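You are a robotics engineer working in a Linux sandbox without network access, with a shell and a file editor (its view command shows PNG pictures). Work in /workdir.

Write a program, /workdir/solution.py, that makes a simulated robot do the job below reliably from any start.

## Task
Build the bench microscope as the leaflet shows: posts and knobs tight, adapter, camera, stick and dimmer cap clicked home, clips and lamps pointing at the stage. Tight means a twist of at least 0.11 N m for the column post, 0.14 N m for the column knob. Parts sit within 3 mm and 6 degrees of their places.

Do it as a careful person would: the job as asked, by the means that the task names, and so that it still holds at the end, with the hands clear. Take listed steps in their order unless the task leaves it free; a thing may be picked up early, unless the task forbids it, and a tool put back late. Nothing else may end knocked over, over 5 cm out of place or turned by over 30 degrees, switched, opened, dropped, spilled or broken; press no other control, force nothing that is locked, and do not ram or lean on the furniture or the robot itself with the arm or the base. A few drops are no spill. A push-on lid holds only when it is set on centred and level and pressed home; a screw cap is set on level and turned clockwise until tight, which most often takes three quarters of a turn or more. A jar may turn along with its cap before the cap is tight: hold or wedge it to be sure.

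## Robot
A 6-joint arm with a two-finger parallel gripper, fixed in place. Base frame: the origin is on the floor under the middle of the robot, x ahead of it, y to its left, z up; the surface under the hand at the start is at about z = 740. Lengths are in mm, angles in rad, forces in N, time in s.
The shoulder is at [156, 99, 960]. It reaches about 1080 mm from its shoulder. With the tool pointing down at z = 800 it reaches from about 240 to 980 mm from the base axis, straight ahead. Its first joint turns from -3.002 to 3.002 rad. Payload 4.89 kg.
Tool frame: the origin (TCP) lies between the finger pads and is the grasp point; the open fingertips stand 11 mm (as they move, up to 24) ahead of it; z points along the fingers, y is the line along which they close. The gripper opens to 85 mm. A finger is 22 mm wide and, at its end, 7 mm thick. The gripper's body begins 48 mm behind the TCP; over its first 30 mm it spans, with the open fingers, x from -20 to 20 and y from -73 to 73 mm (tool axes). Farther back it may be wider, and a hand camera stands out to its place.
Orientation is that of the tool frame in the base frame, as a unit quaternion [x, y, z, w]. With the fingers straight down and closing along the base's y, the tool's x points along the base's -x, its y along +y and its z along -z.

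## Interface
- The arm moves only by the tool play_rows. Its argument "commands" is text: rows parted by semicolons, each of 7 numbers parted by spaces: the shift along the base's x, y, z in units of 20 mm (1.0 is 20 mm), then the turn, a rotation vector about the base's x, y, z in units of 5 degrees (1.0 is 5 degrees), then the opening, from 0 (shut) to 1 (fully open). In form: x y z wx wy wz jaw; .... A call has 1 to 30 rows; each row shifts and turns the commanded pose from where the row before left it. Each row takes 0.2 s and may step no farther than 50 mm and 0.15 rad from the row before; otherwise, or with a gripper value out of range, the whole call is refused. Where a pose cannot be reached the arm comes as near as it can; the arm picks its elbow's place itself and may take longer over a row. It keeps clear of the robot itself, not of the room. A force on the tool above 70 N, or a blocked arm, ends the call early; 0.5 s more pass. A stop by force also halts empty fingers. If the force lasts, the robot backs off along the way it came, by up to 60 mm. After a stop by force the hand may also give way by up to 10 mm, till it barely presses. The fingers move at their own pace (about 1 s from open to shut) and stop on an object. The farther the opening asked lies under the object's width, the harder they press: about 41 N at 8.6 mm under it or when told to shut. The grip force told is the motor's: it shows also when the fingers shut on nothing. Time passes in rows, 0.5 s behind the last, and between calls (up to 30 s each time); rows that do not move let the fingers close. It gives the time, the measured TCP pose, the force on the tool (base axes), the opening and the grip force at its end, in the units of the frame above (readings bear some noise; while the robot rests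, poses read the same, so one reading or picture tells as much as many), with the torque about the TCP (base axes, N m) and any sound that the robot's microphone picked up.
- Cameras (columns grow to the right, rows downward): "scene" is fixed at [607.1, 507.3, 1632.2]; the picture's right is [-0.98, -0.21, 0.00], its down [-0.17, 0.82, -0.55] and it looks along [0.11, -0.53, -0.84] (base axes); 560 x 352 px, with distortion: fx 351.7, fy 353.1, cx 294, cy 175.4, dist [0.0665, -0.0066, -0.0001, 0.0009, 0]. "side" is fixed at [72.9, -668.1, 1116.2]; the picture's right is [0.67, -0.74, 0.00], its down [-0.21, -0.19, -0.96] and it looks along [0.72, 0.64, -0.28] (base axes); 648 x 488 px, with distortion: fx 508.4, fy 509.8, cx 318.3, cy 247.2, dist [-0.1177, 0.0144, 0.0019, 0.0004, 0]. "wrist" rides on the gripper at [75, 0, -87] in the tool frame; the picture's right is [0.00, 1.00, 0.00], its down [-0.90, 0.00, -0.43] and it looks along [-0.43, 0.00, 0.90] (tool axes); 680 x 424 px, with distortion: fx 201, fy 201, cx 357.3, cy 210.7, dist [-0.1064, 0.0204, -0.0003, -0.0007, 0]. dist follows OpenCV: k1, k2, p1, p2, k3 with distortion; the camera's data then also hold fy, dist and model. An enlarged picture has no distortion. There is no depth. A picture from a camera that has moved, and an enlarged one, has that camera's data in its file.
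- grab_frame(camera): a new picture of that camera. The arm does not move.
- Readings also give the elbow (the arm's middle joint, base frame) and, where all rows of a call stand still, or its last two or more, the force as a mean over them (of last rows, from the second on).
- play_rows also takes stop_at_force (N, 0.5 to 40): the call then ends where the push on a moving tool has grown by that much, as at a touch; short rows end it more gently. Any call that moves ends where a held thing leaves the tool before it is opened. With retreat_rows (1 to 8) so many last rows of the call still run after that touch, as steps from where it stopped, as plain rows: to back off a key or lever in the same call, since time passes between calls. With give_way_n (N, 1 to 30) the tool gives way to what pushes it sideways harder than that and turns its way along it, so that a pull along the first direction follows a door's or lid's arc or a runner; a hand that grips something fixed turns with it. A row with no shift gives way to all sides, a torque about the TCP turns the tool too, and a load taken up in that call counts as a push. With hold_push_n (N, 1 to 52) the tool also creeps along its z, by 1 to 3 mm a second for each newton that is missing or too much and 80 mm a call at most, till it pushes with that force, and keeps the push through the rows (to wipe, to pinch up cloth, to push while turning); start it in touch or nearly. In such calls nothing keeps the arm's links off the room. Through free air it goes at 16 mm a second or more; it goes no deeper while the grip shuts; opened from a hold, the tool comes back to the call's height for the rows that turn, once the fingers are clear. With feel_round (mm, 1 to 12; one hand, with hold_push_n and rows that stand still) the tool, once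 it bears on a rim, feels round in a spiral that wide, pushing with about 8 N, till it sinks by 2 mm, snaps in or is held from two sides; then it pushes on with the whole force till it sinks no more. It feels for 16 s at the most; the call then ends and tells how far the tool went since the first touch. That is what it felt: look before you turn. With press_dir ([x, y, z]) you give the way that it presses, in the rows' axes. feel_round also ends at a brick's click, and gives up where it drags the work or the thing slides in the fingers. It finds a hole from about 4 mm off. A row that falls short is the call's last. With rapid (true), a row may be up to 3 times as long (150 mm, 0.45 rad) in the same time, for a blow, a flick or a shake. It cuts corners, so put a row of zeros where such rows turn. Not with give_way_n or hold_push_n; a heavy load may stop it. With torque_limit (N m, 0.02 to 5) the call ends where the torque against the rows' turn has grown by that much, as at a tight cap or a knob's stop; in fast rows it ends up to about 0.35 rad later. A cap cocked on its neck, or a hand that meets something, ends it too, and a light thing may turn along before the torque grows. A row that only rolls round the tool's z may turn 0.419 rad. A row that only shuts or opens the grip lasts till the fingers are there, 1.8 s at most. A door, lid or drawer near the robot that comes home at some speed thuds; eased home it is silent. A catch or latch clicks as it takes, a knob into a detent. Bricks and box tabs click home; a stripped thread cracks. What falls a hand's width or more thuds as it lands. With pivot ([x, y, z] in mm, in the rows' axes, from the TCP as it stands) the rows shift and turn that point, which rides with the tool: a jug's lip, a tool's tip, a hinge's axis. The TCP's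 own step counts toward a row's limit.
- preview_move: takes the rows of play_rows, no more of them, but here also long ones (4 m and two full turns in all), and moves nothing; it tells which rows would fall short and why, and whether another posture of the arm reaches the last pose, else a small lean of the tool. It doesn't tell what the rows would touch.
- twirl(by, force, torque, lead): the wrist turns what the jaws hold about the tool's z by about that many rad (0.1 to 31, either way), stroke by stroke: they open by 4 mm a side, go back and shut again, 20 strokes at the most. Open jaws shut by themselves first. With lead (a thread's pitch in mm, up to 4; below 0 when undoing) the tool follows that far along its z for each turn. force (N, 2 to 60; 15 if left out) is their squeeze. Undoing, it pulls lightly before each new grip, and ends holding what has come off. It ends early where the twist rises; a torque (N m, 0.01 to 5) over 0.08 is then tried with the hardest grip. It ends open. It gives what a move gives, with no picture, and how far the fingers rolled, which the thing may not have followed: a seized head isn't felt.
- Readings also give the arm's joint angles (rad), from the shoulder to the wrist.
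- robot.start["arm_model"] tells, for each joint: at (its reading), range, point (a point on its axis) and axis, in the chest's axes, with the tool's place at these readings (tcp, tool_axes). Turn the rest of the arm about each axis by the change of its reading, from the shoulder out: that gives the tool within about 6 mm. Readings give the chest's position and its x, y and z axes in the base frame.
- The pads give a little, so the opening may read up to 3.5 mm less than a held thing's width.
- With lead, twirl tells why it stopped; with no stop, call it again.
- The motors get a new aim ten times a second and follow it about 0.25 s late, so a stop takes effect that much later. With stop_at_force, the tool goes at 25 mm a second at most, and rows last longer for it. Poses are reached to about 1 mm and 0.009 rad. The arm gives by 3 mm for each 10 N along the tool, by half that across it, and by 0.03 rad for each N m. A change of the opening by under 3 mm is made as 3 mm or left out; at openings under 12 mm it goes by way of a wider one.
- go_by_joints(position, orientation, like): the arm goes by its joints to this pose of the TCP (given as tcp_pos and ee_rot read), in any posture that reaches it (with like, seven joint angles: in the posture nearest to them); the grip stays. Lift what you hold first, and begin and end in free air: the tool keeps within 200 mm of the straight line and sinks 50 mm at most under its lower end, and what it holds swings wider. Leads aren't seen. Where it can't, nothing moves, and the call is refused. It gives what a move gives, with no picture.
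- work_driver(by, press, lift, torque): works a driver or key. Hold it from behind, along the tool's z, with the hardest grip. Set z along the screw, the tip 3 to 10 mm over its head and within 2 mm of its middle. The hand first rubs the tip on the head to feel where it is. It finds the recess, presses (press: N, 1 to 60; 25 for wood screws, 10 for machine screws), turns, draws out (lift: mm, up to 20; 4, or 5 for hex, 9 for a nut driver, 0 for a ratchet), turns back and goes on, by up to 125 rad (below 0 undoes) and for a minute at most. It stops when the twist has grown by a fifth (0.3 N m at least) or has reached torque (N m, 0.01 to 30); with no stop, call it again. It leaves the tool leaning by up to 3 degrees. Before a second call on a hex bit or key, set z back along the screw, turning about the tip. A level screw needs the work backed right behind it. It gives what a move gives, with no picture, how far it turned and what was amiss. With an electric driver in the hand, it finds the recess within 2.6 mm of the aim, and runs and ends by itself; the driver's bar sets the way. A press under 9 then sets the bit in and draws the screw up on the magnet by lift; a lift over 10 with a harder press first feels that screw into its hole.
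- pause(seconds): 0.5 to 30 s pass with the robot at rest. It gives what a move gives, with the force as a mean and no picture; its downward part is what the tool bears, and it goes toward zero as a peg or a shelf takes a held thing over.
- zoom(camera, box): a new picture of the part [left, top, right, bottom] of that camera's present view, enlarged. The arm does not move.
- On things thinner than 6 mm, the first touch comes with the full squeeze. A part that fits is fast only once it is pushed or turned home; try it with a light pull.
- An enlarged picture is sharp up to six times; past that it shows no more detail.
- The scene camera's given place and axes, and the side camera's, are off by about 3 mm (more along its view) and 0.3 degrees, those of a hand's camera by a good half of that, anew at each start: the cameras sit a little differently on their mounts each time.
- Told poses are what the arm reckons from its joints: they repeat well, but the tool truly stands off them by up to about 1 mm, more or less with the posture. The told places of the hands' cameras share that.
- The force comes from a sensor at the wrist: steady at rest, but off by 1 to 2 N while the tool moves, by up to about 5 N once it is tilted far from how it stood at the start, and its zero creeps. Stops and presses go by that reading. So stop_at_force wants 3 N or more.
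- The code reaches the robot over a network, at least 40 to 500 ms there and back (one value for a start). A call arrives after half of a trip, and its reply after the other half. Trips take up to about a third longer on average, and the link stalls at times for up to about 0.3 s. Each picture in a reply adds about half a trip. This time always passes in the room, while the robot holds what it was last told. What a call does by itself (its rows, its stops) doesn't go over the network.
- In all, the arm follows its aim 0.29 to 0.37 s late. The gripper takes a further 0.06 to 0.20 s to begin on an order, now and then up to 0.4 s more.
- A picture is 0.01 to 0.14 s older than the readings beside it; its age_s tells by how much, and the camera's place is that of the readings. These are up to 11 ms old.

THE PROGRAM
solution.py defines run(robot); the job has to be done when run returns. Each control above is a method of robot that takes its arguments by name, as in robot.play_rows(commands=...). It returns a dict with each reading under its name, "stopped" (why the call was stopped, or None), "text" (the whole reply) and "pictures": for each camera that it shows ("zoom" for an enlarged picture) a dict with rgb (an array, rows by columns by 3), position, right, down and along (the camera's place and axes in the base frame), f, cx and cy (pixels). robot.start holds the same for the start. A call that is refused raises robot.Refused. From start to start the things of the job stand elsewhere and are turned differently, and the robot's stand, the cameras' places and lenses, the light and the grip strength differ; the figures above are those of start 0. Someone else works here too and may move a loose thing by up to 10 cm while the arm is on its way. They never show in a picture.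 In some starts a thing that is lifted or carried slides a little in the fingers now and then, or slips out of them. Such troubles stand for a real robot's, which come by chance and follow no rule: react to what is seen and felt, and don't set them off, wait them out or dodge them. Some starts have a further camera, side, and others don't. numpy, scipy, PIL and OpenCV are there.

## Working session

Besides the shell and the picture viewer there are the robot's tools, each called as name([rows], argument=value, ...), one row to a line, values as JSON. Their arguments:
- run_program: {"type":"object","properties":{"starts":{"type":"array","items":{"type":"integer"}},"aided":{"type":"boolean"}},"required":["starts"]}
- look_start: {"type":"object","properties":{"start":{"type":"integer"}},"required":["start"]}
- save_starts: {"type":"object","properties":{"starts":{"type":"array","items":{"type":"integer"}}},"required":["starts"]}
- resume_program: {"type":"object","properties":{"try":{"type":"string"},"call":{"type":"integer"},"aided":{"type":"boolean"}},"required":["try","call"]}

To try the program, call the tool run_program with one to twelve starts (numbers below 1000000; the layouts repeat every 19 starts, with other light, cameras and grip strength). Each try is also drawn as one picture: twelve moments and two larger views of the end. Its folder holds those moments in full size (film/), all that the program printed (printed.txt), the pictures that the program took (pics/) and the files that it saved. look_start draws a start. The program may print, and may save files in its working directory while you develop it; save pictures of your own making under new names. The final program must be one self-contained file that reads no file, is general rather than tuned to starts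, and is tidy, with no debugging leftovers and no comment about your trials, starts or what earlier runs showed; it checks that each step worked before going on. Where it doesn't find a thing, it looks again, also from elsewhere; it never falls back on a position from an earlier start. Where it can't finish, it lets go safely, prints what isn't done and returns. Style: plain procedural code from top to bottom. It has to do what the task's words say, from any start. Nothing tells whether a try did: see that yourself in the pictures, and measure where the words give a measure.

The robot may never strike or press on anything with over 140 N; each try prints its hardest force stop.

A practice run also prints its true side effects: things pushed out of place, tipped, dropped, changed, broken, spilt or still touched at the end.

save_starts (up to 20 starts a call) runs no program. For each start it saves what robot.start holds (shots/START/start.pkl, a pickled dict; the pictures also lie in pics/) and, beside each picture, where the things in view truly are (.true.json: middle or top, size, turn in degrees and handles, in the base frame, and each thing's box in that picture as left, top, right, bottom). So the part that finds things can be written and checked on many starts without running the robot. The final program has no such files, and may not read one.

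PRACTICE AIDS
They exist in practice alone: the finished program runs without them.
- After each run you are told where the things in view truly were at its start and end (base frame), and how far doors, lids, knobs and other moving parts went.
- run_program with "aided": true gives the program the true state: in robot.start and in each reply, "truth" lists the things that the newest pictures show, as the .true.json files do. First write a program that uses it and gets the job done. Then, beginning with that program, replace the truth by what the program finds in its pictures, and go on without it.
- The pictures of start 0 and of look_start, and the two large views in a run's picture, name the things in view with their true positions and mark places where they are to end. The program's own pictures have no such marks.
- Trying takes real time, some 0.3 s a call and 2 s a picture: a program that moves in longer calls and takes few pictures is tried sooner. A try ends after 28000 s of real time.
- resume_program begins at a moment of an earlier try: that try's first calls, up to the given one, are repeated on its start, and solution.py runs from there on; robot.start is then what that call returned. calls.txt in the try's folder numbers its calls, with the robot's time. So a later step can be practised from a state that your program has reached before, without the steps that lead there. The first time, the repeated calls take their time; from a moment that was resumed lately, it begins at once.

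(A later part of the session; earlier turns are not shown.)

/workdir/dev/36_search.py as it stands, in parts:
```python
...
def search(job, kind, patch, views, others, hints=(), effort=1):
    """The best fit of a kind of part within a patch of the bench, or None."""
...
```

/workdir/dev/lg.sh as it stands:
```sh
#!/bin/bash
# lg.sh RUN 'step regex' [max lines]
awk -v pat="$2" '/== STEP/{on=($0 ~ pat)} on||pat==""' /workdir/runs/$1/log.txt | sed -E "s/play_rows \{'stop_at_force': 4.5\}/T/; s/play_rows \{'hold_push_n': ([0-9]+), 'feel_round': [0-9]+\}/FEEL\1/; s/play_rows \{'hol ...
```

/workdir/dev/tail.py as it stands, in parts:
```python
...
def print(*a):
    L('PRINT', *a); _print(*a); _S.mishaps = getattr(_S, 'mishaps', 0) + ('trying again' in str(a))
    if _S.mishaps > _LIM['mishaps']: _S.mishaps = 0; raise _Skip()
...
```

```bash
cd /workdir/dev; cat sinks.py; cat sm.sh; cat lib.py; cat rp.py pv.py
```

```text
# sinks.py RUNPREFIX [name]: per sink, the stops (height over the final seat target) and pushes
import sys,glob,re,rp,numpy as np,collections
out=collections.defaultdict(list)
for d in sorted(glob.glob('/workdir/runs/'+sys.argv[1]+'*')):
    _,R=rp.load(d.split('/')[-1]); ev=[]; start=None
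    for l in open(d+'/log.txt'):
        m=re.match(r' *\d+ c(\d+) p(\d+) (.*)',l)
        if not m: continue
        c,s=int(m[1]),m[3]
        if s.startswith('== STEP'): name=s[8:].rsplit(' cpu',1)[0].lstrip('0123456789 '); start=None
        if s.startswith('sighted') or s.startswith('picked'): start=c
        q=re.match(r'sink (\w+) off \[(.*?)\]',s)
        if (q or 'PRINT' in s) and start:
            calls=[k for k in range(start+1,c+1) if R[k][0]=='play_rows']; P=[k for k in calls if 'hold_push_n' in R[k][1]]
            if q:
                off=np.array(q[2].split(),float); seat=np.array(R[c][2]['tcp_pos'])-off
            elif P: seat=np.array(R[P[0]-1][2]['tcp_pos'])
            t=''
            for k in P:
                r=R[k][2]; k0=max(j for j in calls if j<P[0] and not R[j][2]['stopped']); r0=R[k0][2]; F=np.array(r['ft_force'])-r0['ft_force']; T=np.array(r['wrist_torque'])-r0['wrist_torque']; p=np.array(r['tcp_pos'])-seat
                t+=' %s%d:%.1f'%('F' if 'feel_round' in R[k][1] else 'P',R[k][1]['hold_push_n'],p[2])+('(%.1f,%.1f)'%tuple(p[:2]) if np.hypot(*p[:2])>1.2 else '')
                if '-t' in sys.argv and F[2]>4: t+='[f%.0f,%.0f r%.0f,%.0f]'%(F[0],F[1],-1000*T[1]/F[2],1000*T[0]/F[2])
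            if q or P: out[name].append(d[-2:]+(t or ' .')+('' if q and q[1]=='True' else ' NO' if q else ' LOST'))
            start=None if not q else c
for n,v in out.items():
    if len([a for a in sys.argv[2:] if a[0]!='-'])==0 or n.split()[-1] in sys.argv: print(n,'(%d plain)'%sum(x.endswith('.') for x in v),'|'.join(x for x in v if not x.endswith('.'))[:1500])
#!/bin/bash
# sm.sh RUN 'step regex' [lines] : short log
./lg.sh $1 "$2" 900 ${4:-140} | grep -v "^c[0-9]* p[0-9]* T \|sighted\|plan [0-9.]*s None" | awk '/ plan /{p=$0;next} {if(p)print p; p=""; print}' | sed -E 's/ cpu [0-9]+ real.*//; s/STOCK.*MISSING/STOCK missing/; s/grip (ok|SLIP) w ([0-9.]+) ([0-9.]+) [0-9. ]+\[/grip \1 w\2 q\3 [/; s/ open [0-9\/]+//; s/last look //; s/; trying again//; s/play_rows \{\}//' | head -${3:-60}
import pickle,sys,time,glob,os
for _f in sorted(glob.glob('/workdir/dev/[0-9][0-9]_*.py')): exec(compile(open(_f).read(),_f,'exec'))
import mont; DBG=0
def show(T): return '%s tilt %.1f yaw %.1f'%(T[:3,3].round(1),angle_between(T[:3,2],Z),heading(T[:3,0]))
KINDS=catalogue()
def mkjob():
    return Record(kinds=KINDS,mount_error=np.eye(4),random=np.random.default_rng(0),things=[],slabs=[],mirages=[],failures=[],step=None,steps=[],room=None,held=None,stands=np.zeros((0,3)),arm=read_arm(pickle.load(open('/workdir/shots/0/start.pkl','rb'))),colours=np.ones((len(STUFFS),32768),np.float32))
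def lv(job,path):
    c=pickle.load(open(path,'rb')); job.tool=pose(c['tcp'],c['R']); job.width=c['w']; v=view_of(job,c); v.name=path; return v
def draw(v,things,centre=None,half=150,scale=2,gamma=0.7):
    im=cv2.resize(v.image[:,:,::-1],None,fx=scale,fy=scale,interpolation=cv2.INTER_CUBIC); im=(255*(im/255.)**gamma).astype(np.uint8)
    for t in things:
        uv=(project(v,apply(t.pose,outline(t.kind,apply(inverse(t.pose),v.pose[:3,3]),500)[:,:3]))[0]+0.5)*scale-0.5
        for a in uv:
            if abs(a).max()<5000: cv2.circle(im,(int(a[0]*16),int(a[1]*16)),9,(255,0,255),-1,cv2.LINE_AA,4)
    if centre is not None:
        c=(project(v,centre)[0]*scale).clip(-500,3000).astype(int)
        im=cv2.copyMakeBorder(im,1000,3000,1000,3000,0)[c[1]+1000-half:c[1]+1000+half,c[0]+1000-half:c[0]+1000+half].copy()
    return im
NAMES={'small monitor':'monitor','mount adapter':'adapter'}
def layout(i,which='lr'):
    job=mkjob(); job.base,job.mount_error=pickle.load(open('/workdir/dev/cal.pkl','rb'))[i]
    job.truth=pickle.load(open(f'/workdir/data/{i}/truth.pkl','rb'))[1]
    job.views=[lv(job,f'/workdir/data/{i}/{c}{k}.pkl') for k in range(8) for c in which]
    P=grid(job.base[:3,3]+vec(15,0,-18),140,330,8); P=P[np.abs(P[:,1]-job.base[1,3])>100]; px=[]
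    for v in job.views:
        uv=project(v,P[in_sight(v,P,[])])[0].astype(int); px.append(v.image[uv[:,1],uv[:,0]])
    job.mat=np.median(np.vstack(px),0); job.colours=colour_table(job.mat); job.base=Record(kind=KINDS['base'],pose=job.base); job.things=[job.base]; job.slabs=[Record(kind=KINDS['mat'],pose=job.base.pose@pose((15,0,-18))),job.base]; job.table=job.base.pose[2,3]-26; job.map_middle=job.base.pose[:2,3]
    return job
def versus(job,f):
    ts=[t for t in job.truth if NAMES.get(t['name'],t['name'])==f.kind.name]
    if not ts: return None
    c=apply(f.pose,f.kind.middle); t=min(ts,key=lambda t:np.linalg.norm(c-t['centre']))
    tl=angle_between(f.pose[:3,2],Z)
    return np.linalg.norm(c-t['centre']),abs(tl-t['tilt']) if f.kind.name!='spacer tube' else min(abs(tl-t['tilt']),abs(180-tl-t['tilt']))
def gt(i): return [Record(kind=KINDS[n],pose=T) for n,T in pickle.load(open(f'/workdir/data/{i}/gt.pkl','rb'))]
def crops(job,t,n=4,half=110,scale=1.6,things=None):
    c=apply(t.pose,t.kind.middle); vs=[v for v in job.views if in_picture(v,project(v,c)[0],10)]
    vs=sorted(vs,key=lambda v:-project(v,c)[1])[:n]
    ims=[draw(v,things or [t],c,half,half/t.kind.radius/project(v,c)[1]*0.8) for v in vs]
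    return ims+[np.zeros((2*half,2*half,3),np.uint8)]*(n-len(ims))
import rp
def runview(job,d,R,k):
    r=R[k][2]; p=dict(r['pictures']['zoom']); p['rgb']=cv2.imread(sorted(glob.glob(d+'/pics/*_zoom.png'),key=lambda f:int(f.split('/')[-1].split('_')[0]))[sum(x[0]=='zoom' for x in R[1:k])])[:,:,::-1].copy()
    j=k
    while R[j][0]=='zoom': j-=1
    r=R[j][2]; job.tool=pose(r['tcp_pos'],Rotation.from_quat(r['ee_rot']).as_matrix()); job.width=r['gripper_width']; v=view_of(job,p); v.k=k; return v
def fromrun(run,n=1):
    d,R=rp.load(run); job=mkjob(); s=pickle.load(open(f'{d}/stock{n}.pkl','rb')); job.mount_error=s['mount']; job.d,job.R=d,R
    job.slabs=[Record(kind=KINDS['mat'],pose=s['slabs'][0]),Record(kind=KINDS['base'],pose=s['slabs'][1])]; job.base=job.slabs[1]
    job.table=job.base.pose[2,3]-26; job.map_middle=job.base.pose[:2,3]; job.floor=s['floor'].astype(np.float32); job.steps=leaflet(KINDS)
    job.zooms=[k for k in range(1,len(R)) if R[k][0]=='zoom']
    job.views=[runview(job,d,R,k) for k in job.zooms[s['pics']-s.get('views',24):s['pics']]]
    job.found=[Record(kind=KINDS[a],pose=T,belief=b) for a,T,b in s['things'][1:] if a in KINDS]; job.things=[job.base]
    around = apply(job.base.pose, grid(-BASE_OVER_MAT * Z, 130, 300, 8))
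    pixels = [view.image[tuple(project(view, around[in_sight(view, around, job.things)])[0].astype(int).T[::-1])] for view in job.views]
    if pixels: job.mat=np.median(np.vstack(pixels), 0); job.colours = colour_table(job.mat)
    else: job.colours=pickle.load(open(sorted(glob.glob(d+'/state*.pkl'))[0],'rb'))['colours'].astype(np.float32)
    job.lens=R[0]['pictures']['wrist']; job.mount=inverse(pose(R[0]['tcp_pos'],Rotation.from_quat(R[0]['ee_rot']).as_matrix()))@camera_pose(job.lens); job.width=85
    return job
def heightpic(job,h,things=()):
    im=cv2.applyColorMap(((h-job.table).clip(0,100)/100)**0.6*255*1.0 if 0 else (((h-job.table).clip(0,100)/100)**0.6*255).astype(np.uint8),cv2.COLORMAP_TURBO)
    for t in things: im.reshape(-1,3)[map_cells(job,apply(t.pose,t.kind.points))]=255
    return im[::-1,::-1].copy()
import pickle,sys,numpy as np,glob
def load(run):
    d=sorted(glob.glob(f'/workdir/runs/{run}*'))[0]; f=open(d+'/replies.pkl','rb'); out=[pickle.load(f)]
    while True:
        try: out.append(pickle.load(f))
        except Exception: break
    return d,out
if __name__=='__main__':
    d,R=load(sys.argv[1]); a,b=int(sys.argv[2]),int(sys.argv[3])
    for k in range(a,min(b+1,len(R))):
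        n,kw,r=R[k]
        if n=='zoom': print(k,'zoom'); continue
        s=''
        if 'commands' in kw:
            rows=np.array([[float(x) for x in row.split()] for row in kw['commands'].split(';')]); s='%d rows d%s j%.0f'%(len(rows),(rows[:,:3].sum(0)*20).round(1),rows[-1,6]*85)
        print(k,'%.1f'%r['t'],n[:5],s,{a:b for a,b in kw.items() if a not in('commands','press_dir')} or '',r['tcp_pos'],'F',r['ft_force'],'w',r['gripper_width'],r['gripper_force'],(r['stopped'] or '')[:int(sys.argv[4]) if len(sys.argv)>4 else 30])
# pv.py RUN p1 p2 ... : montage of the program's pictures (1-based picture counter of the log)
import sys,glob,cv2,mont,numpy as np
d=glob.glob('/workdir/runs/'+sys.argv[1])[0]; F=sorted(glob.glob(d+'/pics/*_zoom.png'),key=lambda f:int(f.split('/')[-1].split('_')[0]))
ks=[k for a in sys.argv[2:] for k in (range(int(a.split('-')[0]),int(a.split('-')[-1])+1))]
ims=[]
for k in ks:
    im=(255*(cv2.imread(F[k-1])/255.)**0.7).astype(np.uint8); cv2.putText(im,str(k),(5,30),0,1,(0,255,255),2); ims.append(im)
n=len(ims); c=2 if n<=4 else 3 if n<=9 else 4
mont.mont(ims,'/tmp/a.png',c,min(1,1400/680/c))
```

```bash
cd /workdir/dev; for s in 30 31 32 33 34 35 36 37; do echo "--- $s"; grep -E "PRINT|SKIP|ABORT|END|SLIP" ../runs/018_start$s/log.txt | cut -c1-170; done
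```

```text
--- 30
 314 c175 p58 PRINT stage clip: the stage clip slipped out of the fingers; trying again
1050 c526 p158 grip SLIP w 16.0 0.71 0.34 0.35 0.36 0.87 [0.2 0.  2.7] [-0.1  0.1 -0. ]
1053 c529 p159 grip SLIP w 16.0 0.89 0.39 0.40 0.39 0.33 [0. 0. 0.] [-0.  -0.1 -0. ]
1460 c687 p199 PRINT ring light: something is in the way of the fingers at the ring light; trying again
1573 c760 p230 grip SLIP w 56.0 0.42 0.60 0.57 0.77 0.56 [ 0.6 -0.3  5.1] [-0.  -0.1 -0. ]
1576 c763 p231 grip SLIP w 56.0 0.79 0.61 0.78 0.50 0.69 [ 0.2 -0.   0. ] [ 0.   0.1 -0. ]
1937 c1018 p289 PRINT The microscope is built.
1937 c1018 p289 END cpu 138
--- 31
 422 c216 p69 grip SLIP w 12.7 0.31 0.50 0.42 0.50 0.49 [-8.7  0.2 12.7] [-0.  10.5  0. ]
 426 c219 p70 grip SLIP w 12.7 0.48 0.42 0.46 0.40 0.47 [0.2 0.1 0.1] [-0. -0.  0.]
 426 c219 p70 PRINT stage clip: the stage clip has slid too far in the fingers; trying again
 428 c221 p71 grip SLIP w 12.7 0.47 0.39 0.43 0.47 0.44 [0.1 0.1 0. ] [ 0.  -0.1 -0. ]
 496 c253 p77 grip SLIP w 12.7 0.32 0.48 0.29 0.42 0.38 [-12.2   0.3  17.7] [ 0.1  9.5 -0.1]
 500 c256 p78 grip SLIP w 12.7 0.41 0.45 0.44 0.51 0.46 [0.2 0.1 0.2] [ 0. -0. -0.]
 500 c256 p78 PRINT stage clip: the stage clip has slid too far in the fingers; trying again
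 502 c258 p79 grip SLIP w 12.7 0.47 0.45 0.46 0.46 0.48 [-0.1  0.1 -0.1] [-0.  0.  0.]
 583 c297 p86 PRINT stage clip: the stage clip slipped out of the fingers; trying again
 730 c372 p117 grip SLIP w 12.7 0.36 0.55 0.50 0.54 0.50 [-6.7  0.  11. ] [ 0. 17. -0.]
 734 c375 p118 grip SLIP w 12.7 0.56 0.45 0.55 0.59 0.52 [-0.1  0.1 -0. ] [ 0.1  0.3 -0.1]
 734 c375 p118 PRINT stage clip: the stage clip has slid too far in the fingers; trying again
 734 c375 p118 SKIPPED
 736 c377 p119 grip SLIP w 12.7 0.61 0.45 0.57 0.59 0.59 [-0.1 -0.  -0.1] [ 0.1  0.3 -0.2]
1979 c902 p242 PRINT camera: the arm fell short; trying again
2168 c1019 p271 PRINT Not done: stage clip
2168 c1019 p271 END cpu 123
--- 32
1298 c550 p151 PRINT column knob: something is in the way of the fingers at the column knob; trying again
2060 c933 p256 PRINT The microscope is built.
2060 c933 p256 END cpu 180
--- 33
 379 c213 p68 PRINT stage clip: the stage clip slipped out of the fingers; trying again
1150 c590 p187 PRINT side lamp: there is no room to take the side lamp; trying again
1170 c598 p190 PRINT side lamp: there is no room to take the side lamp; trying again
1190 c606 p193 PRINT side lamp: there is no room to take the side lamp; trying again
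1211 c615 p196 PRINT side lamp: there is no room to take the side lamp; trying again
1211 c615 p196 SKIPPED
1846 c913 p265 PRINT camera: the arm fell short; trying again
1974 c1001 p289 PRINT Not done: side lamp
1974 c1001 p289 END cpu 176
--- 34
 367 c199 p64 PRINT stage clip: the stage clip slipped out of the fingers; trying again
 489 c267 p94 grip SLIP w 0.0 0.00 0.11 0.09 0.10 0.11 [27.4 -0.  36.1] [ 0.  24.9  0. ]
 503 c272 p95 grip SLIP w 0.0 0.01 0.23 0.23 0.19 0.10 [54. -0. 10.] [ 0.  28.3  0. ]
 508 c275 p96 grip SLIP w 0.0 0.01 0.08 0.07 0.08 0.07 [-50.4  -0.1  56.4] [  0. -30.   0.]
 517 c280 p97 grip SLIP w 0.0 0.01 0.13 0.14 0.12 0.12 [42.7  0.  -8.5] [ 0.  19.9  0. ]
 522 c283 p98 grip SLIP w 0.0 0.01 0.15 0.05 0.14 0.13 [ 49.7   0.  -29.8] [-0.  27.5 -0. ]
 522 c283 p98 PRINT stage clip: the stage clip has slid too far in the fingers; trying again
 523 c285 p99 grip SLIP w 0.0 0.10 0.17 0.19 0.19 0.16 [17.4  0.2 19.8] [-0.1  2.6 -0. ]
 758 c407 p140 PRINT stage clip: the stage clip slipped out of the fingers; trying again
 896 c480 p171 grip SLIP w 13.0 0.21 0.33 0.26 0.33 0.32 [-8.2  0.2 10.1] [ 0.1  2.  -0.1]
 900 c483 p172 grip SLIP w 13.0 0.34 0.29 0.36 0.32 0.26 [0.1 0.  0.1] [ 0.  -0.1 -0. ]
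1364 c662 p216 PRINT spacer tube: the spacer tube slipped out of the fingers; trying again
1542 c767 p255 grip SLIP w 15.8 0.61 0.56 0.39 0.77 0.32 [-1.3  0.1  1.8] [ 0.   0.1 -0. ]
1859 c907 p290 PRINT column knob: the fingers did not close on the column knob; trying again
2458 c1227 p426 PRINT Not done: ring light, zoom lens, adapter, camera, monitor, stick
2458 c1227 p426 END cpu 200
--- 35
1607 c819 p219 PRINT The microscope is built.
1607 c819 p219 END cpu 113
--- 36
 325 c184 p62 grip SLIP w 0.0 0.02 0.11 0.09 0.13 0.10 [25.4  0.  26.5] [-0.  27.3  0. ]
 337 c189 p63 grip SLIP w 0.0 0.03 0.05 0.08 0.09 0.08 [42.3 -0.   6.7] [-0.  26.6 -0. ]
 341 c192 p64 grip SLIP w 0.0 0.04 0.14 0.11 0.08 0.13 [32.3  0.  -0.4] [ 0.  20.7  0. ]
 341 c192 p64 PRINT stage clip: the stage clip has slid too far in the fingers; trying again
 342 c194 p65 grip SLIP w 0.0 0.16 0.15 0.15 0.13 0.17 [ 0.1  0.  -0. ] [ 0.  -0.1 -0. ]
 529 c301 p103 PRINT stage clip: the fingers did not close on the stage clip; trying again
 573 c324 p110 PRINT stage clip: the fingers did not close on the stage clip; trying again
 671 c378 p123 PRINT stage clip: the stage clip slipped out of the fingers; trying again
 671 c378 p123 SKIPPED
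1490 c735 p235 PRINT side lamp: the side lamp slipped out of the fingers; trying again
1649 c825 p270 PRINT side lamp: something is in the way of the fingers at the side lamp; trying again
1753 c889 p299 PRINT side lamp: something is in the way of the fingers at the side lamp; trying again
1857 c953 p328 PRINT side lamp: something is in the way of the fingers at the side lamp; trying again
1857 c953 p328 SKIPPED
2685 c1346 p435 PRINT monitor: the monitor slipped out of the fingers; trying again
2884 c1479 p480 PRINT Not done: stage clip, side lamp
2884 c1479 p480 END cpu 239
--- 37
 221 c116 p44 PRINT stage plate: the stage plate slipped out of the fingers; trying again
 390 c218 p82 PRINT stage clip: the stage clip slipped out of the fingers; trying again
 569 c317 p119 grip SLIP w 12.8 0.45 0.68 0.42 0.36 0.37 [-3.3  0.2  3.5] [ 0.1  2.1 -0.1]
 573 c320 p120 grip SLIP w 12.8 0.61 0.61 0.49 0.40 0.40 [ 0.  -0.  -0.1] [ 0.1 -0.  -0.1]
 653 c358 p129 grip SLIP w 0.6 0.00 0.31 0.28 0.28 0.26 [11.8 -0.1 25.2] [ 0.  30.7  0. ]
 792 c423 p144 grip SLIP w 0.0 0.07 0.44 0.44 0.42 0.42 [ 6.1  0.3 36.4] [ 0.1 12.8  0. ]
1009 c537 p185 grip SLIP w 12.8 0.44 0.61 0.39 0.41 0.41 [-2.6 -0.3  0.8] [ 0.2  0.5 -0.2]
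1012 c540 p186 grip SLIP w 12.8 0.61 0.50 0.49 0.51 0.45 [ 0.1 -0.1 -0. ] [ 0.1 -0.1 -0.1]
1093 c572 p192 grip SLIP w 12.8 0.29 0.44 0.48 0.31 0.47 [21.1 -0.   4.1] [ 0.1 33.9 -0.1]
1093 c572 p192 PRINT stage clip: the stage clip has slid too far in the fingers; trying again
1094 c574 p193 grip SLIP w 12.8 0.10 0.43 0.44 0.42 0.46 [ 2.6 -0.1  3.9] [-0.  -2.1  0.1]
2480 c1158 p345 grip SLIP w 57.6 0.39 0.71 0.42 0.45 0.74 [-2.9  0.2  0.7] [  0.  -17.5   0. ]
2480 c1158 p345 PRINT ring light: the ring light has slid too far in the fingers; trying again
2482 c1160 p346 grip SLIP w 57.6 0.74 0.74 0.71 0.68 0.69 [-0.1  0.1 -0.2] [-0.  -0.3  0. ]
2844 c1374 p439 PRINT Not done: ring light, zoom lens, adapter, camera, monitor, stick
2844 c1374 p439 END cpu 200
```

```bash
cd /workdir/dev; sed -i 's/k0=max(j for j in calls if j<P\[0\] and not R\[j\]\[2\]\[.stopped.\])/k0=max(j for j in range(1,P[0]) if R[j][0]=="play_rows" and not R[j][2]["stopped"])/' sinks.py; export OMP_NUM_THREADS=1; python sinks.py 018 | cut -c1-900
```

```text
dimmer cap (0 plain) 30 P9:0.7 P20:-0.5|31 P9:1.2 P20:1.0 P28:-0.3|32 P9:0.6 P20:0.3 P28:-0.5|33 P9:1.1 P20:0.0|34 P9:1.2 P20:1.0 P28:-0.1|35 P9:1.0 P20:0.1|36 P9:1.1 P20:0.9 P28:-0.3|37 P9:1.1(0.3,-1.2) P20:0.0
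stage plate (8 plain) 
stage clip (8 plain) 30 P9:7.1 P18:0.7|30 P9:9.6 F9:-0.3|31 P9:-0.2 F9:-1.5(1.4,3.6) LOST|32 P9:-1.0|32 P9:5.5 P18:-0.5|33 P9:5.7 P18:0.0|34 P9:10.3 F9:7.1 P18:7.0|34 P9:6.3 P18:6.1|35 P9:0.9|36 P9:0.2|37 P9:9.2 F9:6.0(-2.2,0.0) P18:5.9(-2.0,0.4)|37 P9:10.1 F9:-0.4(0.6,-1.8)|37 P9:8.6 F9:-1.3(-4.8,1.4) NO|37 P9:8.1 F9:6.0(3.8,1.7) P18:5.9(5.0,1.0) NO|37 P9:9.4 F9:-2.0
column post (14 plain) 31 P9:2.8|37 P9:12.3 F9:2.9
spacer tube (15 plain) 35 P9:32.7 P18:17.8|36 P9:0.7
side lamp (10 plain) 31 P9:2.6 P18:-0.4|32 P9:9.5 F9:-0.7(-0.1,-1.3)|33 P9:10.0 F9:-2.0(4.9,-1.1) NO|33 P9:9.3 F9:7.3(1.5,-1.0) P18:7.3(1.4,-1.4)|33 P9:10.7 F9:-0.7(-0.5,-1.4)|35 P9:9.8 F9:-0.8(-0.1,-1.3)|36 P9:10.9 F9:9.1 NO|36 P9:9.0 F9:7.8(-1.5,-1.1) P18:7.7(-1.5,-1.0)|37 P9:9.8 F9:-2.4(-0.9,-1.7)|37 P9:11.1 F9:7.8(1.2,-0.6) P18:7.3(2.3,-2.5)
lens arm (8 plain) 
column knob (20 plain) 34 P9:3.3|36 P9:10.1 F9:2.3(1.3,0.0)
ring light (6 plain) 34 P9:17.2 P18:13.2(3.5,-1.0)|37 P9:20.4 F9:12.4(-5.2,1.5) P18:11.6(-5.1,1.5) NO|37 P9:19.0 F9:-0.5(0.1,-1.6)
zoom lens (0 plain) 30 P9:2.6 P18:2.4|30 P9:1.6 P18:1.5|31 P9:2.3 P18:1.7|31 P9:1.9 P18:1.6|32 P9:2.1 P18:1.3|33 P9:2.2 P18:1.5|33 P9:1.6 P18:1.1|35 P9:2.5 P18:1.8|36 P9:2.6 P18:1.7
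adapter (0 plain) 30 P9:5.6 P20:3.1 P28:-2.9|31 P9:4.2 P20:-1.3|32 P9:5.3 P20:3.1 P28:-2.0|33 P9:5.1 P20:2.3 P28:-2.2|35 P9:5.3 P20:-0.1|36 P9:5.9 P20:4.3 P28:1.8
camera (0 plain) 30 P9:1.2 P20:0.9 P28:0.5|31 P9:0.9 P20:0.4 P28:-1.0|32 P9:1.0 P20:0.2 P28:-0.5|33 P9:0.0 P20:-0.6 P28:-1.6|35 P9:0.5 P20:-0.1 P28:-1.1|36 P9:0.7 P20:-0.1 P28:-1.2
monitor (5 plain) 32 P9:0.6|35 P9:3.6 P18:-0.1
stick (0 plain) 30 P9:3.1 P20:2.5 P28:1.7|31 P9:1.9 P20:0.7|32 P9:2.6 P20:1.3|33 P9:2.0 P20:0.7|35 P9:2.3 P20:1.3|36 P9:2.3 P20:1.8 P28:0.4
```

```bash
cd /workdir/dev; for s in 30 33 36; do echo "--- $s"; ./sm.sh 018_start$s 'STEP [23] ' 45; done
```

```text
--- 30
c131 p48 == STEP 2 stage clip
c137 p51 inspect True 0.69 (-85.6 345.4 -13.6 t101 y28) moved 0.6 
c137 p51 plan 0.2s cost 6.2 w0 lean 90 tilt 13/4 at [ 19.1 -24.3 18.8] to (124.6 63.0 -11.5 t90 y-144)
c146 p52 picked w 0.8 q0.71 s1.00 [-0.1 0.2 -0. ] err [-0.1 0. 0.1]
c149 p53 grip ok w0.8 q0.73 [ 0.3 -0.1 0.3] [-0. -0.5 -0. ]
c155 p54 grip ok w0.8 q0.65 [-0.4 0.1 -0.1] [0. 0.2 0.1]
c166 p57 inspect True 0.70 (125.5 60.7 -10.7 t90 y-145) moved 2.2 
c166 p57 plan 0.2s cost 9.1 w13 lean 330 tilt 60/30 at [ -0. -15.6 44.1] to (-18.0 -52.0 -10.0 t0 y90)
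c174 p58 picked w 12.7 q0.71 s1.00 [ 0.5 -0.8 -0. ] err [-0.4 0. -0.5]
c175 p58  [150.3 23.8 20.6] F [-2.6, -1.5, -1.2] w 0.0 the held thing left the tool; the commande
c175 p58 PRINT stage clip: the stage clip slipped out of the fingers
c226 p83 STOCK cpu 12 cap:0.82 plate:0.88 clip:0.57 clip:0.59 arm:0.71 camera:0.60 monitor:0.66 light:0.67 lens:0.72 tube:0.82 tube:0.79 ada
c232 p86 inspect True 0.68 (127.8 58.5 -11.1 t89 y-146) moved 0.8 
c232 p86 plan 0.2s cost 9.3 w13 lean 330 tilt 60/30 at [ -0. -15.6 44.1] to (-18.0 -52.0 -10.0 t0 y90)
c241 p87 picked w 12.7 q0.73 s1.00 [ 0.2 -0.6 0. ] err [-0.4 0. -0.7]
c244 p88 grip ok w12.7 q0.65 [0.1 0. 0.1] [-0.1 0.1 0.2]
c248 p89 grip ok w12.7 q0.68 [-0.3 0.2 -0.1] [-0.1 0.3 0.1]
c253 p90 PUSH9 [ -1.4 -51.3 40.1] F [0.1, -0.2, 0.6] w 12.7
c254 p90 PUSH18 [ -0.8 -51.6 33.7] F [-1.0, 0.2, 16.6] w 12.7
c255 p90 sink True off [1.1 0. 0.9] F [ 1.7 -0.9 3.4]
c263 p92 inspect True 0.74 (-18.0 -52.1 -9.5 t0 y90) moved 0.6 misfit 0.1 0.5 0.0 -0.2
c263 p92 == STEP 3 stage clip
c269 p95 inspect True 0.68 (-72.0 216.2 -11.2 t90 y168) moved 0.5 
c269 p95 plan 0.3s cost 5.5 w31 lean 270 tilt 4/4 at [-3.7 20.4 15.5] to (-59.6 -207.1 -11.5 t90 y-16)
c277 p96 picked w 30.8 q0.82 s1.00 [ 0. -0.1 -0. ] err [0.5 0. 0.7]
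c280 p97 grip ok w30.8 q0.76 [-0.2 -0.1 -0.1] [-0.1 -0.1 0. ]
c284 p98 grip ok w30.8 q0.73 [-0.1 0.2 -0.1] [-0. -0.1 -0. ]
c295 p101 inspect True 0.66 (-59.2 -207.5 -11.3 t90 y-16) moved 0.8 
c295 p101 plan 0.2s cost 11.3 w13 lean 52 tilt 38/53 at [-5.7 21.3 36.2] to (-18.0 52.0 -10.0 t0 y-90)
c303 p102 picked w 12.7 q0.75 s1.00 [-0.3 -0. 0. ] err [ 0.2 0. -0.5]
c306 p103 grip ok w12.7 q0.63 [-0.1 0. -0. ] [0. 0.1 0. ]
c311 p104 grip ok w12.7 q0.70 [ 0.4 -0.1 0.3] [-0. -0.2 0. ]
c316 p105 PUSH9 [ 4. 57.4 35.2] F [0.1, -0.3, 8.5] w 12.7
c318 p105 FEEL9 [ 4.2 58.2 25.3] F [-1.6, -1.3, 1.3] w 12.7 sank[[-0.1, 0.5, -9.7]]
c318 p105 sink True off [ 0.4 0.4 -0.3] F [-1.6 -1.3 1.3]
c325 p107 inspect True 0.80 (-18.0 51.7 -9.7 t0 y-90) moved 0.7 misfit 0.3 0.3 0.0 -0.0
--- 33
c131 p48 == STEP 2 stage clip
c137 p51 inspect True 0.70 (-134.2 272.2 -11.5 t90 y153) moved 1.1 
c137 p51 plan 0.4s cost 4.4 w0 lean 270 tilt 9/4 at [21.5 24.3 18.8] to (-77.1 -229.2 -11.5 t90 y-96)
c145 p52 picked w 0.8 q0.78 s1.00 [ 0.3 -0.1 -0. ] err [ 0.4 0. -0. ]
c148 p53 grip ok w0.8 q0.48 [-0. -0. -0.] [-0. 0.1 -0. ]
c152 p54 grip ok w0.8 q0.31 [-0. 0. -0.] [0. 0.1 0. ]
c163 p57 inspect True 0.66 (-77.2 -229.9 -10.4 t91 y-96) moved 0.6 
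c163 p57 plan 0.2s cost 9.2 w13 lean 330 tilt 61/30 at [ 0. 16.7 43.4] to (-18.0 -52.0 -10.0 t0 y90)
c173 p58 picked w 12.8 q0.69 s1.00 [-0.6 -0.7 -0. ] err [ 0. 0. -0.4]
c176 p59 grip ok w12.8 q0.78 [-0. -0. 0.] [ 0.1 -0. -0.2]
c180 p60 grip ok w12.8 q0.65 [-0.3 -0.1 -0.2] [ 0.1 0. -0.2]
c185 p61 PUSH9 [-34.1 -52.2 38.5] F [0.7, -0.7, -0.8] w 12.8
c186 p61 PUSH18 [-34.6 -52.1 32.8] F [-3.6, 1.5, 18.3] w 12.8
c187 p61 sink True off [ 0.1 -0.3 0.3] F [-0.2 0.2 7.4]
c194 p63 inspect True 0.74 (-17.2 -52.4 -9.6 t0 y91) moved 1.0 misfit 0.9 0.4 0.0 0.7
c194 p63 == STEP 3 stage clip
c200 p66 inspect True 0.65 (-41.7 290.3 -10.9 t90 y-86) moved 0.6 
c200 p66 plan 0.3s cost 6.8 w0 lean 67 tilt 18/18 at [13.7 25.2 18.8] to (-89.2 -221.3 -11.5 t90 y-56)
c209 p67 picked w 0.8 q0.80 s1.00 [-0. -0.4 -0. ] err [ 0.1 0. -0.4]
c212 p68 grip ok w0.8 q0.74 [ 0.1 -0.1 0. ] [-0. -0.1 -0. ]
c213 p68  [-39.6 -89.6 132.5] F [0.0, -0.2, 0.3] w 0.0 the held thing left the tool; the command ['thud']
c213 p68 PRINT stage clip: the stage clip slipped out of the fingers
c264 p93 STOCK cpu 14 cap:0.83 plate:0.89 clip:0.74 clip:0.55 arm:0.71 camera:0.55 monitor:0.61 light:0.62 lens:0.69 tube:0.77 tube:0.75 ada
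c270 p96 inspect True 0.72 (-61.8 93.7 5.9 t87 y-151) moved 0.5 
c270 p96 plan 0.2s cost 9.3 w13 lean 330 tilt 57/30 at [ -0. -16.7 43.4] to (-18.0 52.0 -10.0 t0 y-90)
c278 p97 picked w 12.8 q0.75 s1.00 [ 0.3 -0.2 0. ] err [-0.5 0. -0.1]
c281 p98 grip ok w12.8 q0.61 [0.3 0.1 0.2] [-0.1 0.1 0.1]
c286 p99 grip ok w12.8 q0.65 [-0.3 0. -0.1] [-0.1 0.2 0.1]
c292 p100 sink True off [ 0. -0.3 0.4] F [ 0. -0.6 2.3]
c299 p102 inspect True 0.75 (-17.9 51.7 -9.5 t0 y-90) moved 0.6 misfit 0.3 0.5 0.0 0.4
--- 36
c133 p48 == STEP 2 stage clip
c139 p51 inspect True 0.78 (-94.3 310.0 -13.7 t0 y0) moved 0.5 
c139 p51 plan 0.6s cost 2.7 w13 lean 0 tilt 0/0 at [ 0. 0. 43.7] to (-18.0 -52.0 -10.0 t0 y90)
c148 p52 picked w 12.7 q0.86 s0.95 [ 0.1 -0.2 -0.1] err [-0.3 0. -0.5]
c151 p53 grip ok w12.7 q0.71 [-0.3 -0. -0.2] [-0. 0.1 -0.1]
c155 p54 grip ok w12.7 q0.71 [-0.1 0.2 0. ] [-0. 0.1 -0.1]
c160 p55 PUSH9 [-17.2 -52.3 33.1] F [0.2, 0.8, 3.9] w 12.7
c160 p55 sink True off [0.5 0.1 0.2] F [0.2 0.8 3.9]
c167 p57 inspect True 0.75 (-17.8 -52.3 -9.9 t0 y90) moved 0.5 misfit 0.4 0.1 0.0 0.3
c167 p57 == STEP 3 stage clip
c173 p60 inspect True 0.58 (-47.6 281.8 -10.6 t92 y-89) moved 0.7 
c173 p60 plan 0.3s cost 7.1 w0 lean 97 tilt 4/12 at [29.7 25. 18.8] to (58.8 -213.3 -11.5 t90 y-56)
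c181 p61 picked w 0.0 q0.75 s1.00 [-0.1 -0.3 -0. ] err [-0.4 0. -0.1]
c184 p62 grip SLIP w0.0 q0.02 [25.4 0. 26.5] [-0. 27.3 0. ]
c189 p63 grip SLIP w0.0 q0.03 [42.3 -0. 6.7] [-0. 26.6 -0. ]
c192 p64 grip SLIP w0.0 q0.04 [32.3 0. -0.4] [ 0. 20.7 0. ]
c192 p64 PRINT stage clip: the stage clip has slid too far in the fingers
c194 p65 grip SLIP w0.0 q0.16 [ 0.1 0. -0. ] [ 0. -0.1 -0. ]
c209 p68 inspect False 0.58 (68.5 -221.8 8.7 t90 y-56) moved 0.0 
c259 p93 STOCK cpu 14 cap:0.82 plate:0.91 clip:0.75 clip:0.51 arm:0.67 camera:0.58 monitor:0.66 light:0.65 lens:0.68 tube:0.79 tube:0.72 ada
c265 p96 inspect True 0.67 (-47.4 281.9 -11.3 t91 y-88) moved 1.4 
c265 p96 plan 0.3s cost 10.2 w10 lean 82 tilt 9/8 at [ 0. 22.8 8.6] to (58.8 -213.3 -11.5 t90 y-56)
c273 p97 picked w 10.1 q0.72 s0.91 [-0.1 -0.1 -0. ] err [ 0.6 0. -0.6]
c276 p98 grip ok w10.1 q0.73 [-0.1 -0. 0. ] [ 0.1 0.1 -0.1]
c281 p99 grip ok w10.1 q0.74 [0. 0. 0.1] [ 0.1 0.1 -0. ]
c292 p102 inspect True 0.66 (58.3 -213.9 -11.3 t89 y-56) moved 0.7 
c292 p102 plan 0.1s cost 10.1 w13 lean 322 tilt 52/38 at [ 0. 17.9 41.5] to (-18.0 52.0 -10.0 t0 y-90)
c300 p103  [ 24.4 -238.6 6.7] F [1.2, 0.2, -1.4] w 0.0 the held thing left the tool; the commande
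c301 p103 PRINT stage clip: the fingers did not close on the stage clip
c315 p109 inspect True 0.66 (52.5 -200.8 -11.1 t90 y-20) moved 16.0 
c315 p109 plan 0.2s cost 11.1 w13 lean 52 tilt 39/53 at [-5.7 21.3 36.2] to (-18.0 52.0 -10.0 t0 y-90)
c323 p110  [ 35.4 -234.5 11.7] F [1.8, -1.0, -0.3] w 0.0 the held thing left the tool; the commande
c324 p110 PRINT stage clip: the fingers did not close on the stage clip
c331 p113 inspect True 0.67 (48.2 -193.5 -10.9 t90 y-3) moved 10.6 
c331 p113 plan 0.3s cost 5.2 w0 lean 75 tilt 11/11 at [20.1 24.1 18.8] to (-25.5 -219.5 -11.5 t90 y4)
c339 p114 picked w 0.7 q0.79 s1.00 [-0.3 -0. -0. ] err [0.1 0. 0. ]
c342 p115 grip ok w0.7 q0.78 [-0. -0.1 0. ] [-0. -0. -0.]
c347 p116 grip ok w0.7 q0.66 [-0.1 0. 0. ] [-0. -0. -0.]
c358 p119 inspect True 0.72 (-25.1 -220.0 -11.2 t90 y4) moved 0.4 
c358 p119 plan 0.2s cost 10.8 w13 lean 322 tilt 54/38 at [-5.2 19.4 39.8] to (-18.0 52.0 -10.0 t0 y-90)
c367 p120 picked w 12.7 q0.74 s1.00 [-0.3 -0.5 -0. ] err [ 0. 0. -0.3]
c370 p121 grip ok w12.7 q0.69 [ 0. -0. 0.] [-0. -0.1 -0. ]
c375 p122 grip ok w12.7 q0.61 [-0.4 0. -0.2] [ 0.1 0.4 -0.1]
c378 p123 PRINT stage clip: the stage clip slipped out of the fingers
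c378 p123 SKIPPED
```

```bash
cd /workdir/dev; export OMP_NUM_THREADS=1; python rp.py 018_start36 297 301; python rp.py 018_start36 320 323;  python rp.py 018_start36 375 378; python rp.py 018_start30 171 175; python pv.py 018_start36 103 104 110 111 62 61
```

```text
297 523.5 play_ 2 rows d[-0.6 -0.4 -6.8] j23 {'stop_at_force': 4.5} [592.7, -360.0, 792.5] F [2.1, -1.1, -1.3] w 23.3 0.1 
298 524.9 play_ 3 rows d[ -0.   -0.6 -10.7] j23 {'stop_at_force': 4.5} [593.2, -360.9, 781.4] F [1.8, -0.9, -1.2] w 23.3 0.0 
299 526.6 play_ 4 rows d[ 0.  0. -8.] j23 {'stop_at_force': 4.5} [593.3, -361.1, 773.8] F [2.3, -0.6, -1.2] w 23.3 0.0 
300 527.9 play_ 1 rows d[0. 0. 0.] j0  [593.3, -361.1, 773.6] F [1.2, 0.2, -1.4] w 0.0 36.6 stopped in row 1: the held thi
301 529.3 play_ 1 rows d[0. 0. 0.] j23  [593.3, -361.1, 773.7] F [0.8, 0.4, -1.4] w 22.8 0.1 
320 566.3 play_ 3 rows d[ 0.8 -0.7 -9. ] j23 {'stop_at_force': 4.5} [604.7, -356.3, 796.2] F [1.4, 0.3, -0.8] w 23.5 0.1 
321 567.7 play_ 3 rows d[  0.1   0.1 -10.6] j23 {'stop_at_force': 4.5} [604.9, -356.2, 785.8] F [1.6, 0.1, -0.7] w 23.5 0.1 
322 569.4 play_ 4 rows d[ 0.  0. -8.] j23 {'stop_at_force': 4.5} [604.9, -356.0, 777.6] F [1.7, 0.8, -0.8] w 23.5 0.0 
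323 571.1 play_ 1 rows d[0. 0. 0.] j0  [604.3, -357.0, 778.6] F [1.8, -1.0, -0.3] w 0.0 36.1 stopped in row 1: the held thi
375 zoom
376 zoom
377 669.7 play_ 2 rows d[ 0.3  0.5 -8.2] j0 {'stop_at_force': 4.5} [570.4, -65.5, 815.7] F [-3.5, 2.7, 1.2] w 12.7 50.9 
378 671.0 play_ 2 rows d[ 0.1  0.3 -6.7] j0 {'stop_at_force': 4.5} [570.8, -64.7, 809.3] F [-3.0, 2.6, 0.9] w 0.0 41.3 stopped in row 2: the held thi
171 308.3 play_ 2 rows d[ 0.1  0.3 -8.8] j23 {'stop_at_force': 4.5} [769.6, -0.0, 790.7] F [-2.5, -0.7, 0.0] w 23.2 0.1 
172 309.6 play_ 3 rows d[  0.1   0.2 -11.2] j23 {'stop_at_force': 4.5} [769.5, 0.9, 779.4] F [-2.7, -0.8, -0.7] w 23.2 0.0 
173 311.2 play_ 4 rows d[ 0.  0. -8.] j23 {'stop_at_force': 4.5} [769.5, 0.9, 771.6] F [-2.1, -1.6, -0.5] w 23.2 0.0 
174 312.7 play_ 1 rows d[0. 0. 0.] j0  [769.5, 0.9, 771.8] F [-2.2, -1.7, -0.3] w 12.7 41.8 
175 314.4 play_ 4 rows d[ 0.  0. 16.] j0  [769.8, 0.9, 787.2] F [-2.6, -1.5, -1.2] w 0.0 29.9 stopped in row 4: the held thi
```

View /tmp/a.png

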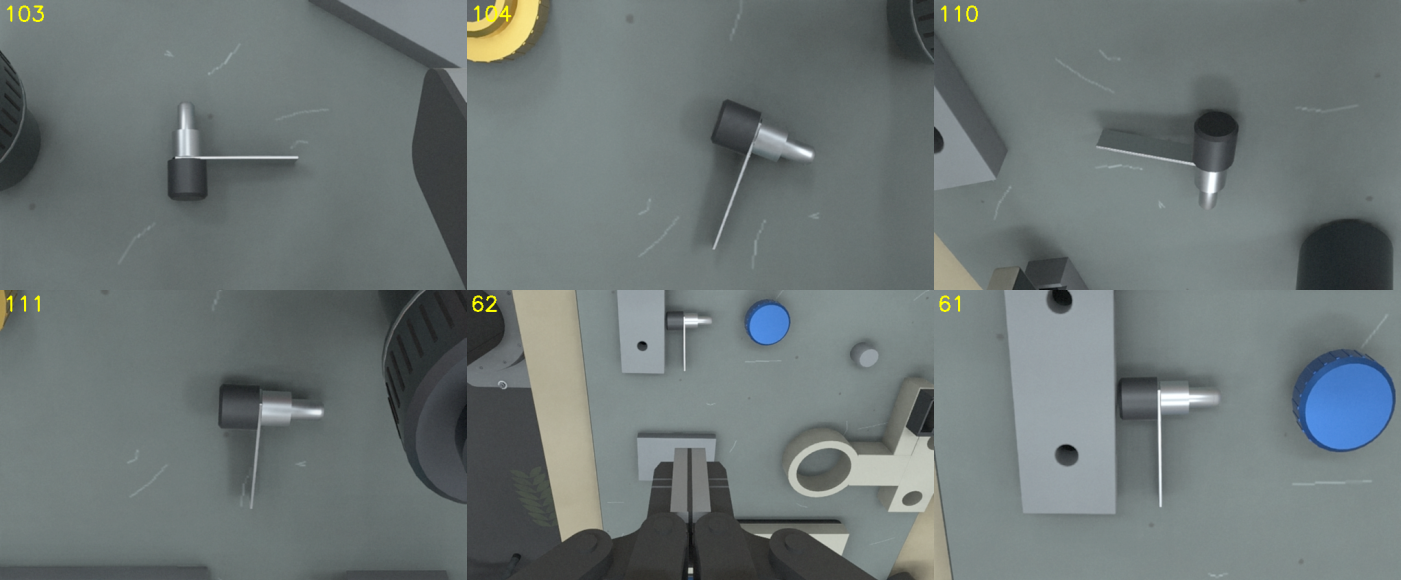

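```bash
cd /workdir/dev; cat > e.py <<'E'
import glob,re,collections,numpy as np
out=collections.defaultdict(list); offs=collections.defaultdict(list)
for d in sorted(glob.glob('/workdir/runs/018*')):
    last=None; tilt=None
    for l in open(d+'/log.txt'):
        m=re.search(r'== STEP (\d+) (.*) cpu',l)
        if m or 'END' in l:
            if last is not None: out[k].append(last)
            if m: k=(int(m[1]),m[2])
            last=None
        m=re.search(r'inspect True [\d.]+ \((\S+) (\S+) (\S+) .*misfit',l)
        if m: last=[float(x) for x in m.groups()]
        m=re.search(r'tilt \d+/(\d+)',l)
        if m: tilt=m[1]
        m=re.search(r'sighted e(\S+) s\S+ \[(.*)\]',l)
        if m: sg=np.array(m[2].split(),float)
        m=re.search(r'sink True off \[(.*?)\]',l)
        if m and k[0] in (2,3,8,9,13): offs[k].append('%s t%s %s s%s'%(d[-2:],tilt,np.array(m[1].split(),float)[:2],sg[:2]))
for k,v in sorted(out.items()):
    v=np.array(v); print(k,len(v),np.median(v,0),(1.48*np.median(abs(v-np.median(v,0)),0)).round(1))
for k,v in sorted(offs.items()): print(k,' | '.join(v))
E
python e.py
```

```text
(0, 'dimmer cap') 8 [-71.45 -61.85   0.25] [0.1 0.1 0.1]
(1, 'stage plate') 8 [-18.05   0.     0.35] [0.2 0.4 0.1]
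(2, 'stage clip') 8 [-17.75 -52.15  -9.7 ] [0.4 0.3 0.3]
(3, 'stage clip') 6 [-17.95  52.2   -9.7 ] [0.1 0.6 0.2]
(4, 'column post') 8 [ 68.4 -29.8  -0.2] [0.4 0.4 0.2]
(5, 'column post') 8 [68.5  29.85 -0.45] [0.4 0.4 0.4]
(6, 'spacer tube') 8 [ 6.815e+01 -2.960e+01  5.000e-02] [0.4 1.  0.2]
(7, 'spacer tube') 8 [68.4 29.9  0. ] [0.4 0.8 0.4]
(8, 'side lamp') 8 [ 29.9  -73.05 -11.8 ] [0.5 0.2 0.2]
(9, 'side lamp') 6 [ 30.    73.45 -11.65] [1.2 0.9 0.1]
(10, 'lens arm') 8 [68.75 -0.3  74.75] [0.2 0.7 0.2]
(11, 'column knob') 8 [ 68.5  -30.    94.55] [0.4 0.5 0.2]
(12, 'column knob') 8 [68.55 30.   94.5 ] [0.5 0.6 0.1]
(13, 'ring light') 6 [-18.1  -0.5  72.8] [0.2 0.2 0.2]
(14, 'zoom lens') 6 [-18.4   -0.7   60.05] [0.9 1.8 0.4]
(15, 'adapter') 6 [-18.5   -1.25 136.7 ] [0.9 2.  0.2]
(16, 'camera') 6 [-19.    -1.85 150.85] [0.3 1.2 0.2]
(17, 'monitor') 6 [44.4 58.9 93.2] [0.4 0.8 0.1]
(18, 'stick') 6 [-20.1   -1.8  186.95] [0.4 1.9 0.8]
(2, 'stage clip') 30 t30 [1.1 0. ] s[0.1 0.1] | 31 t0 [-0.  -0.4] s[ 0.3 -0.2] | 32 t53 [ 0.3 -0.7] s[ 0.2 -0.4] | 32 t0 [-0.4 -0.9] s[ 0.2 -0.4] | 33 t30 [ 0.1 -0.3] s[ 0.4 -0.1] | 34 t38 [-0.1  0.2] s[0.1 0.3] | 34 t0 [-0.5 -0.3] s[0.1 0.3] | 35 t8 [-0.2 -0.4] s[-0.1 -0.3] | 36 t0 [0.5 0.1] s[0.2 0.3] | 37 t38 [-1.9  0.5] s[-0.2 -0.1] | 37 t38 [ 0.6 -1.8] s[ 0.3 -0.4]
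(3, 'stage clip') 30 t53 [0.4 0.4] s[0.5 0. ] | 32 t8 [ 0.3 -0.1] s[-0.1  0. ] | 33 t30 [ 0.  -0.3] s[-0.3 -0.1] | 34 t22 [0.7 0. ] s[0.1 0.1] | 34 t38 [0.6 0.2] s[-0.1  0.1] | 34 t8 [-0.   0.2] s[0.1 0. ] | 35 t30 [ 0.5 -0.5] s[-0.5  0.1] | 37 t30 [ 0.6 -0.1] s[-0.3  0.3] | 37 t0 [ 0.  -0.5] s[-0.3  0.3]
(8, 'side lamp') 30 t0 [ 0.4 -0.1] s[ 0.4 -0.1] | 31 t15 [0.4 0.3] s[ 0.3 -0.5] | 32 t15 [-0.1 -0.1] s[ 0.5 -0. ] | 33 t15 [ 1.2 -1.5] s[ 0.2 -0.2] | 33 t0 [-0.5 -1.4] s[ 0.4 -0.4] | 34 t15 [ 0.  -0.1] s[ 0.  -0.2] | 35 t15 [ 0.2 -0.3] s[ 0.2 -0.3] | 36 t15 [ 0.4 -0.2] s[ 0.3 -0.5] | 37 t15 [-0.7 -1.8] s[-0.2  0.5] | 37 t1 [ 0.8 -0.7] s[-0.2  0.5]
(9, 'side lamp') 30 t15 [ 0.3 -0.1] s[ 0.2 -0. ] | 31 t15 [-0.2  0. ] s[ 0.  -0.2] | 32 t15 [-0.1 -1.3] s[0.2 0.1] | 34 t15 [0.2 0. ] s[0.  0.1] | 35 t15 [-0.1 -1.3] s[0.2 0. ] | 36 t15 [-1.6 -0.9] s[0.6 0.1] | 37 t15 [ 2.3 -2.3] s[-0.5  0.8] | 37 t45 [-0.3  0.2] s[-0.1  0.9]
(13, 'ring light') 30 t0 [ 0.3 -0.3] s[-0.1  0.2] | 31 t0 [-0.2  0.1] s[-0.   0.3] | 32 t0 [ 0.1 -0.3] s[-0.   0.1] | 33 t0 [ 0.1 -0.1] s[0.1 0.2] | 34 t0 [ 3.2 -0.9] s[-0.1  0.2] | 35 t0 [0.6 0.4] s[0.  0.2] | 36 t15 [-0.2  0.2] s[-0.1  0.2] | 37 t0 [ 0.1 -1.6] s[-0.1 -1.1]
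```

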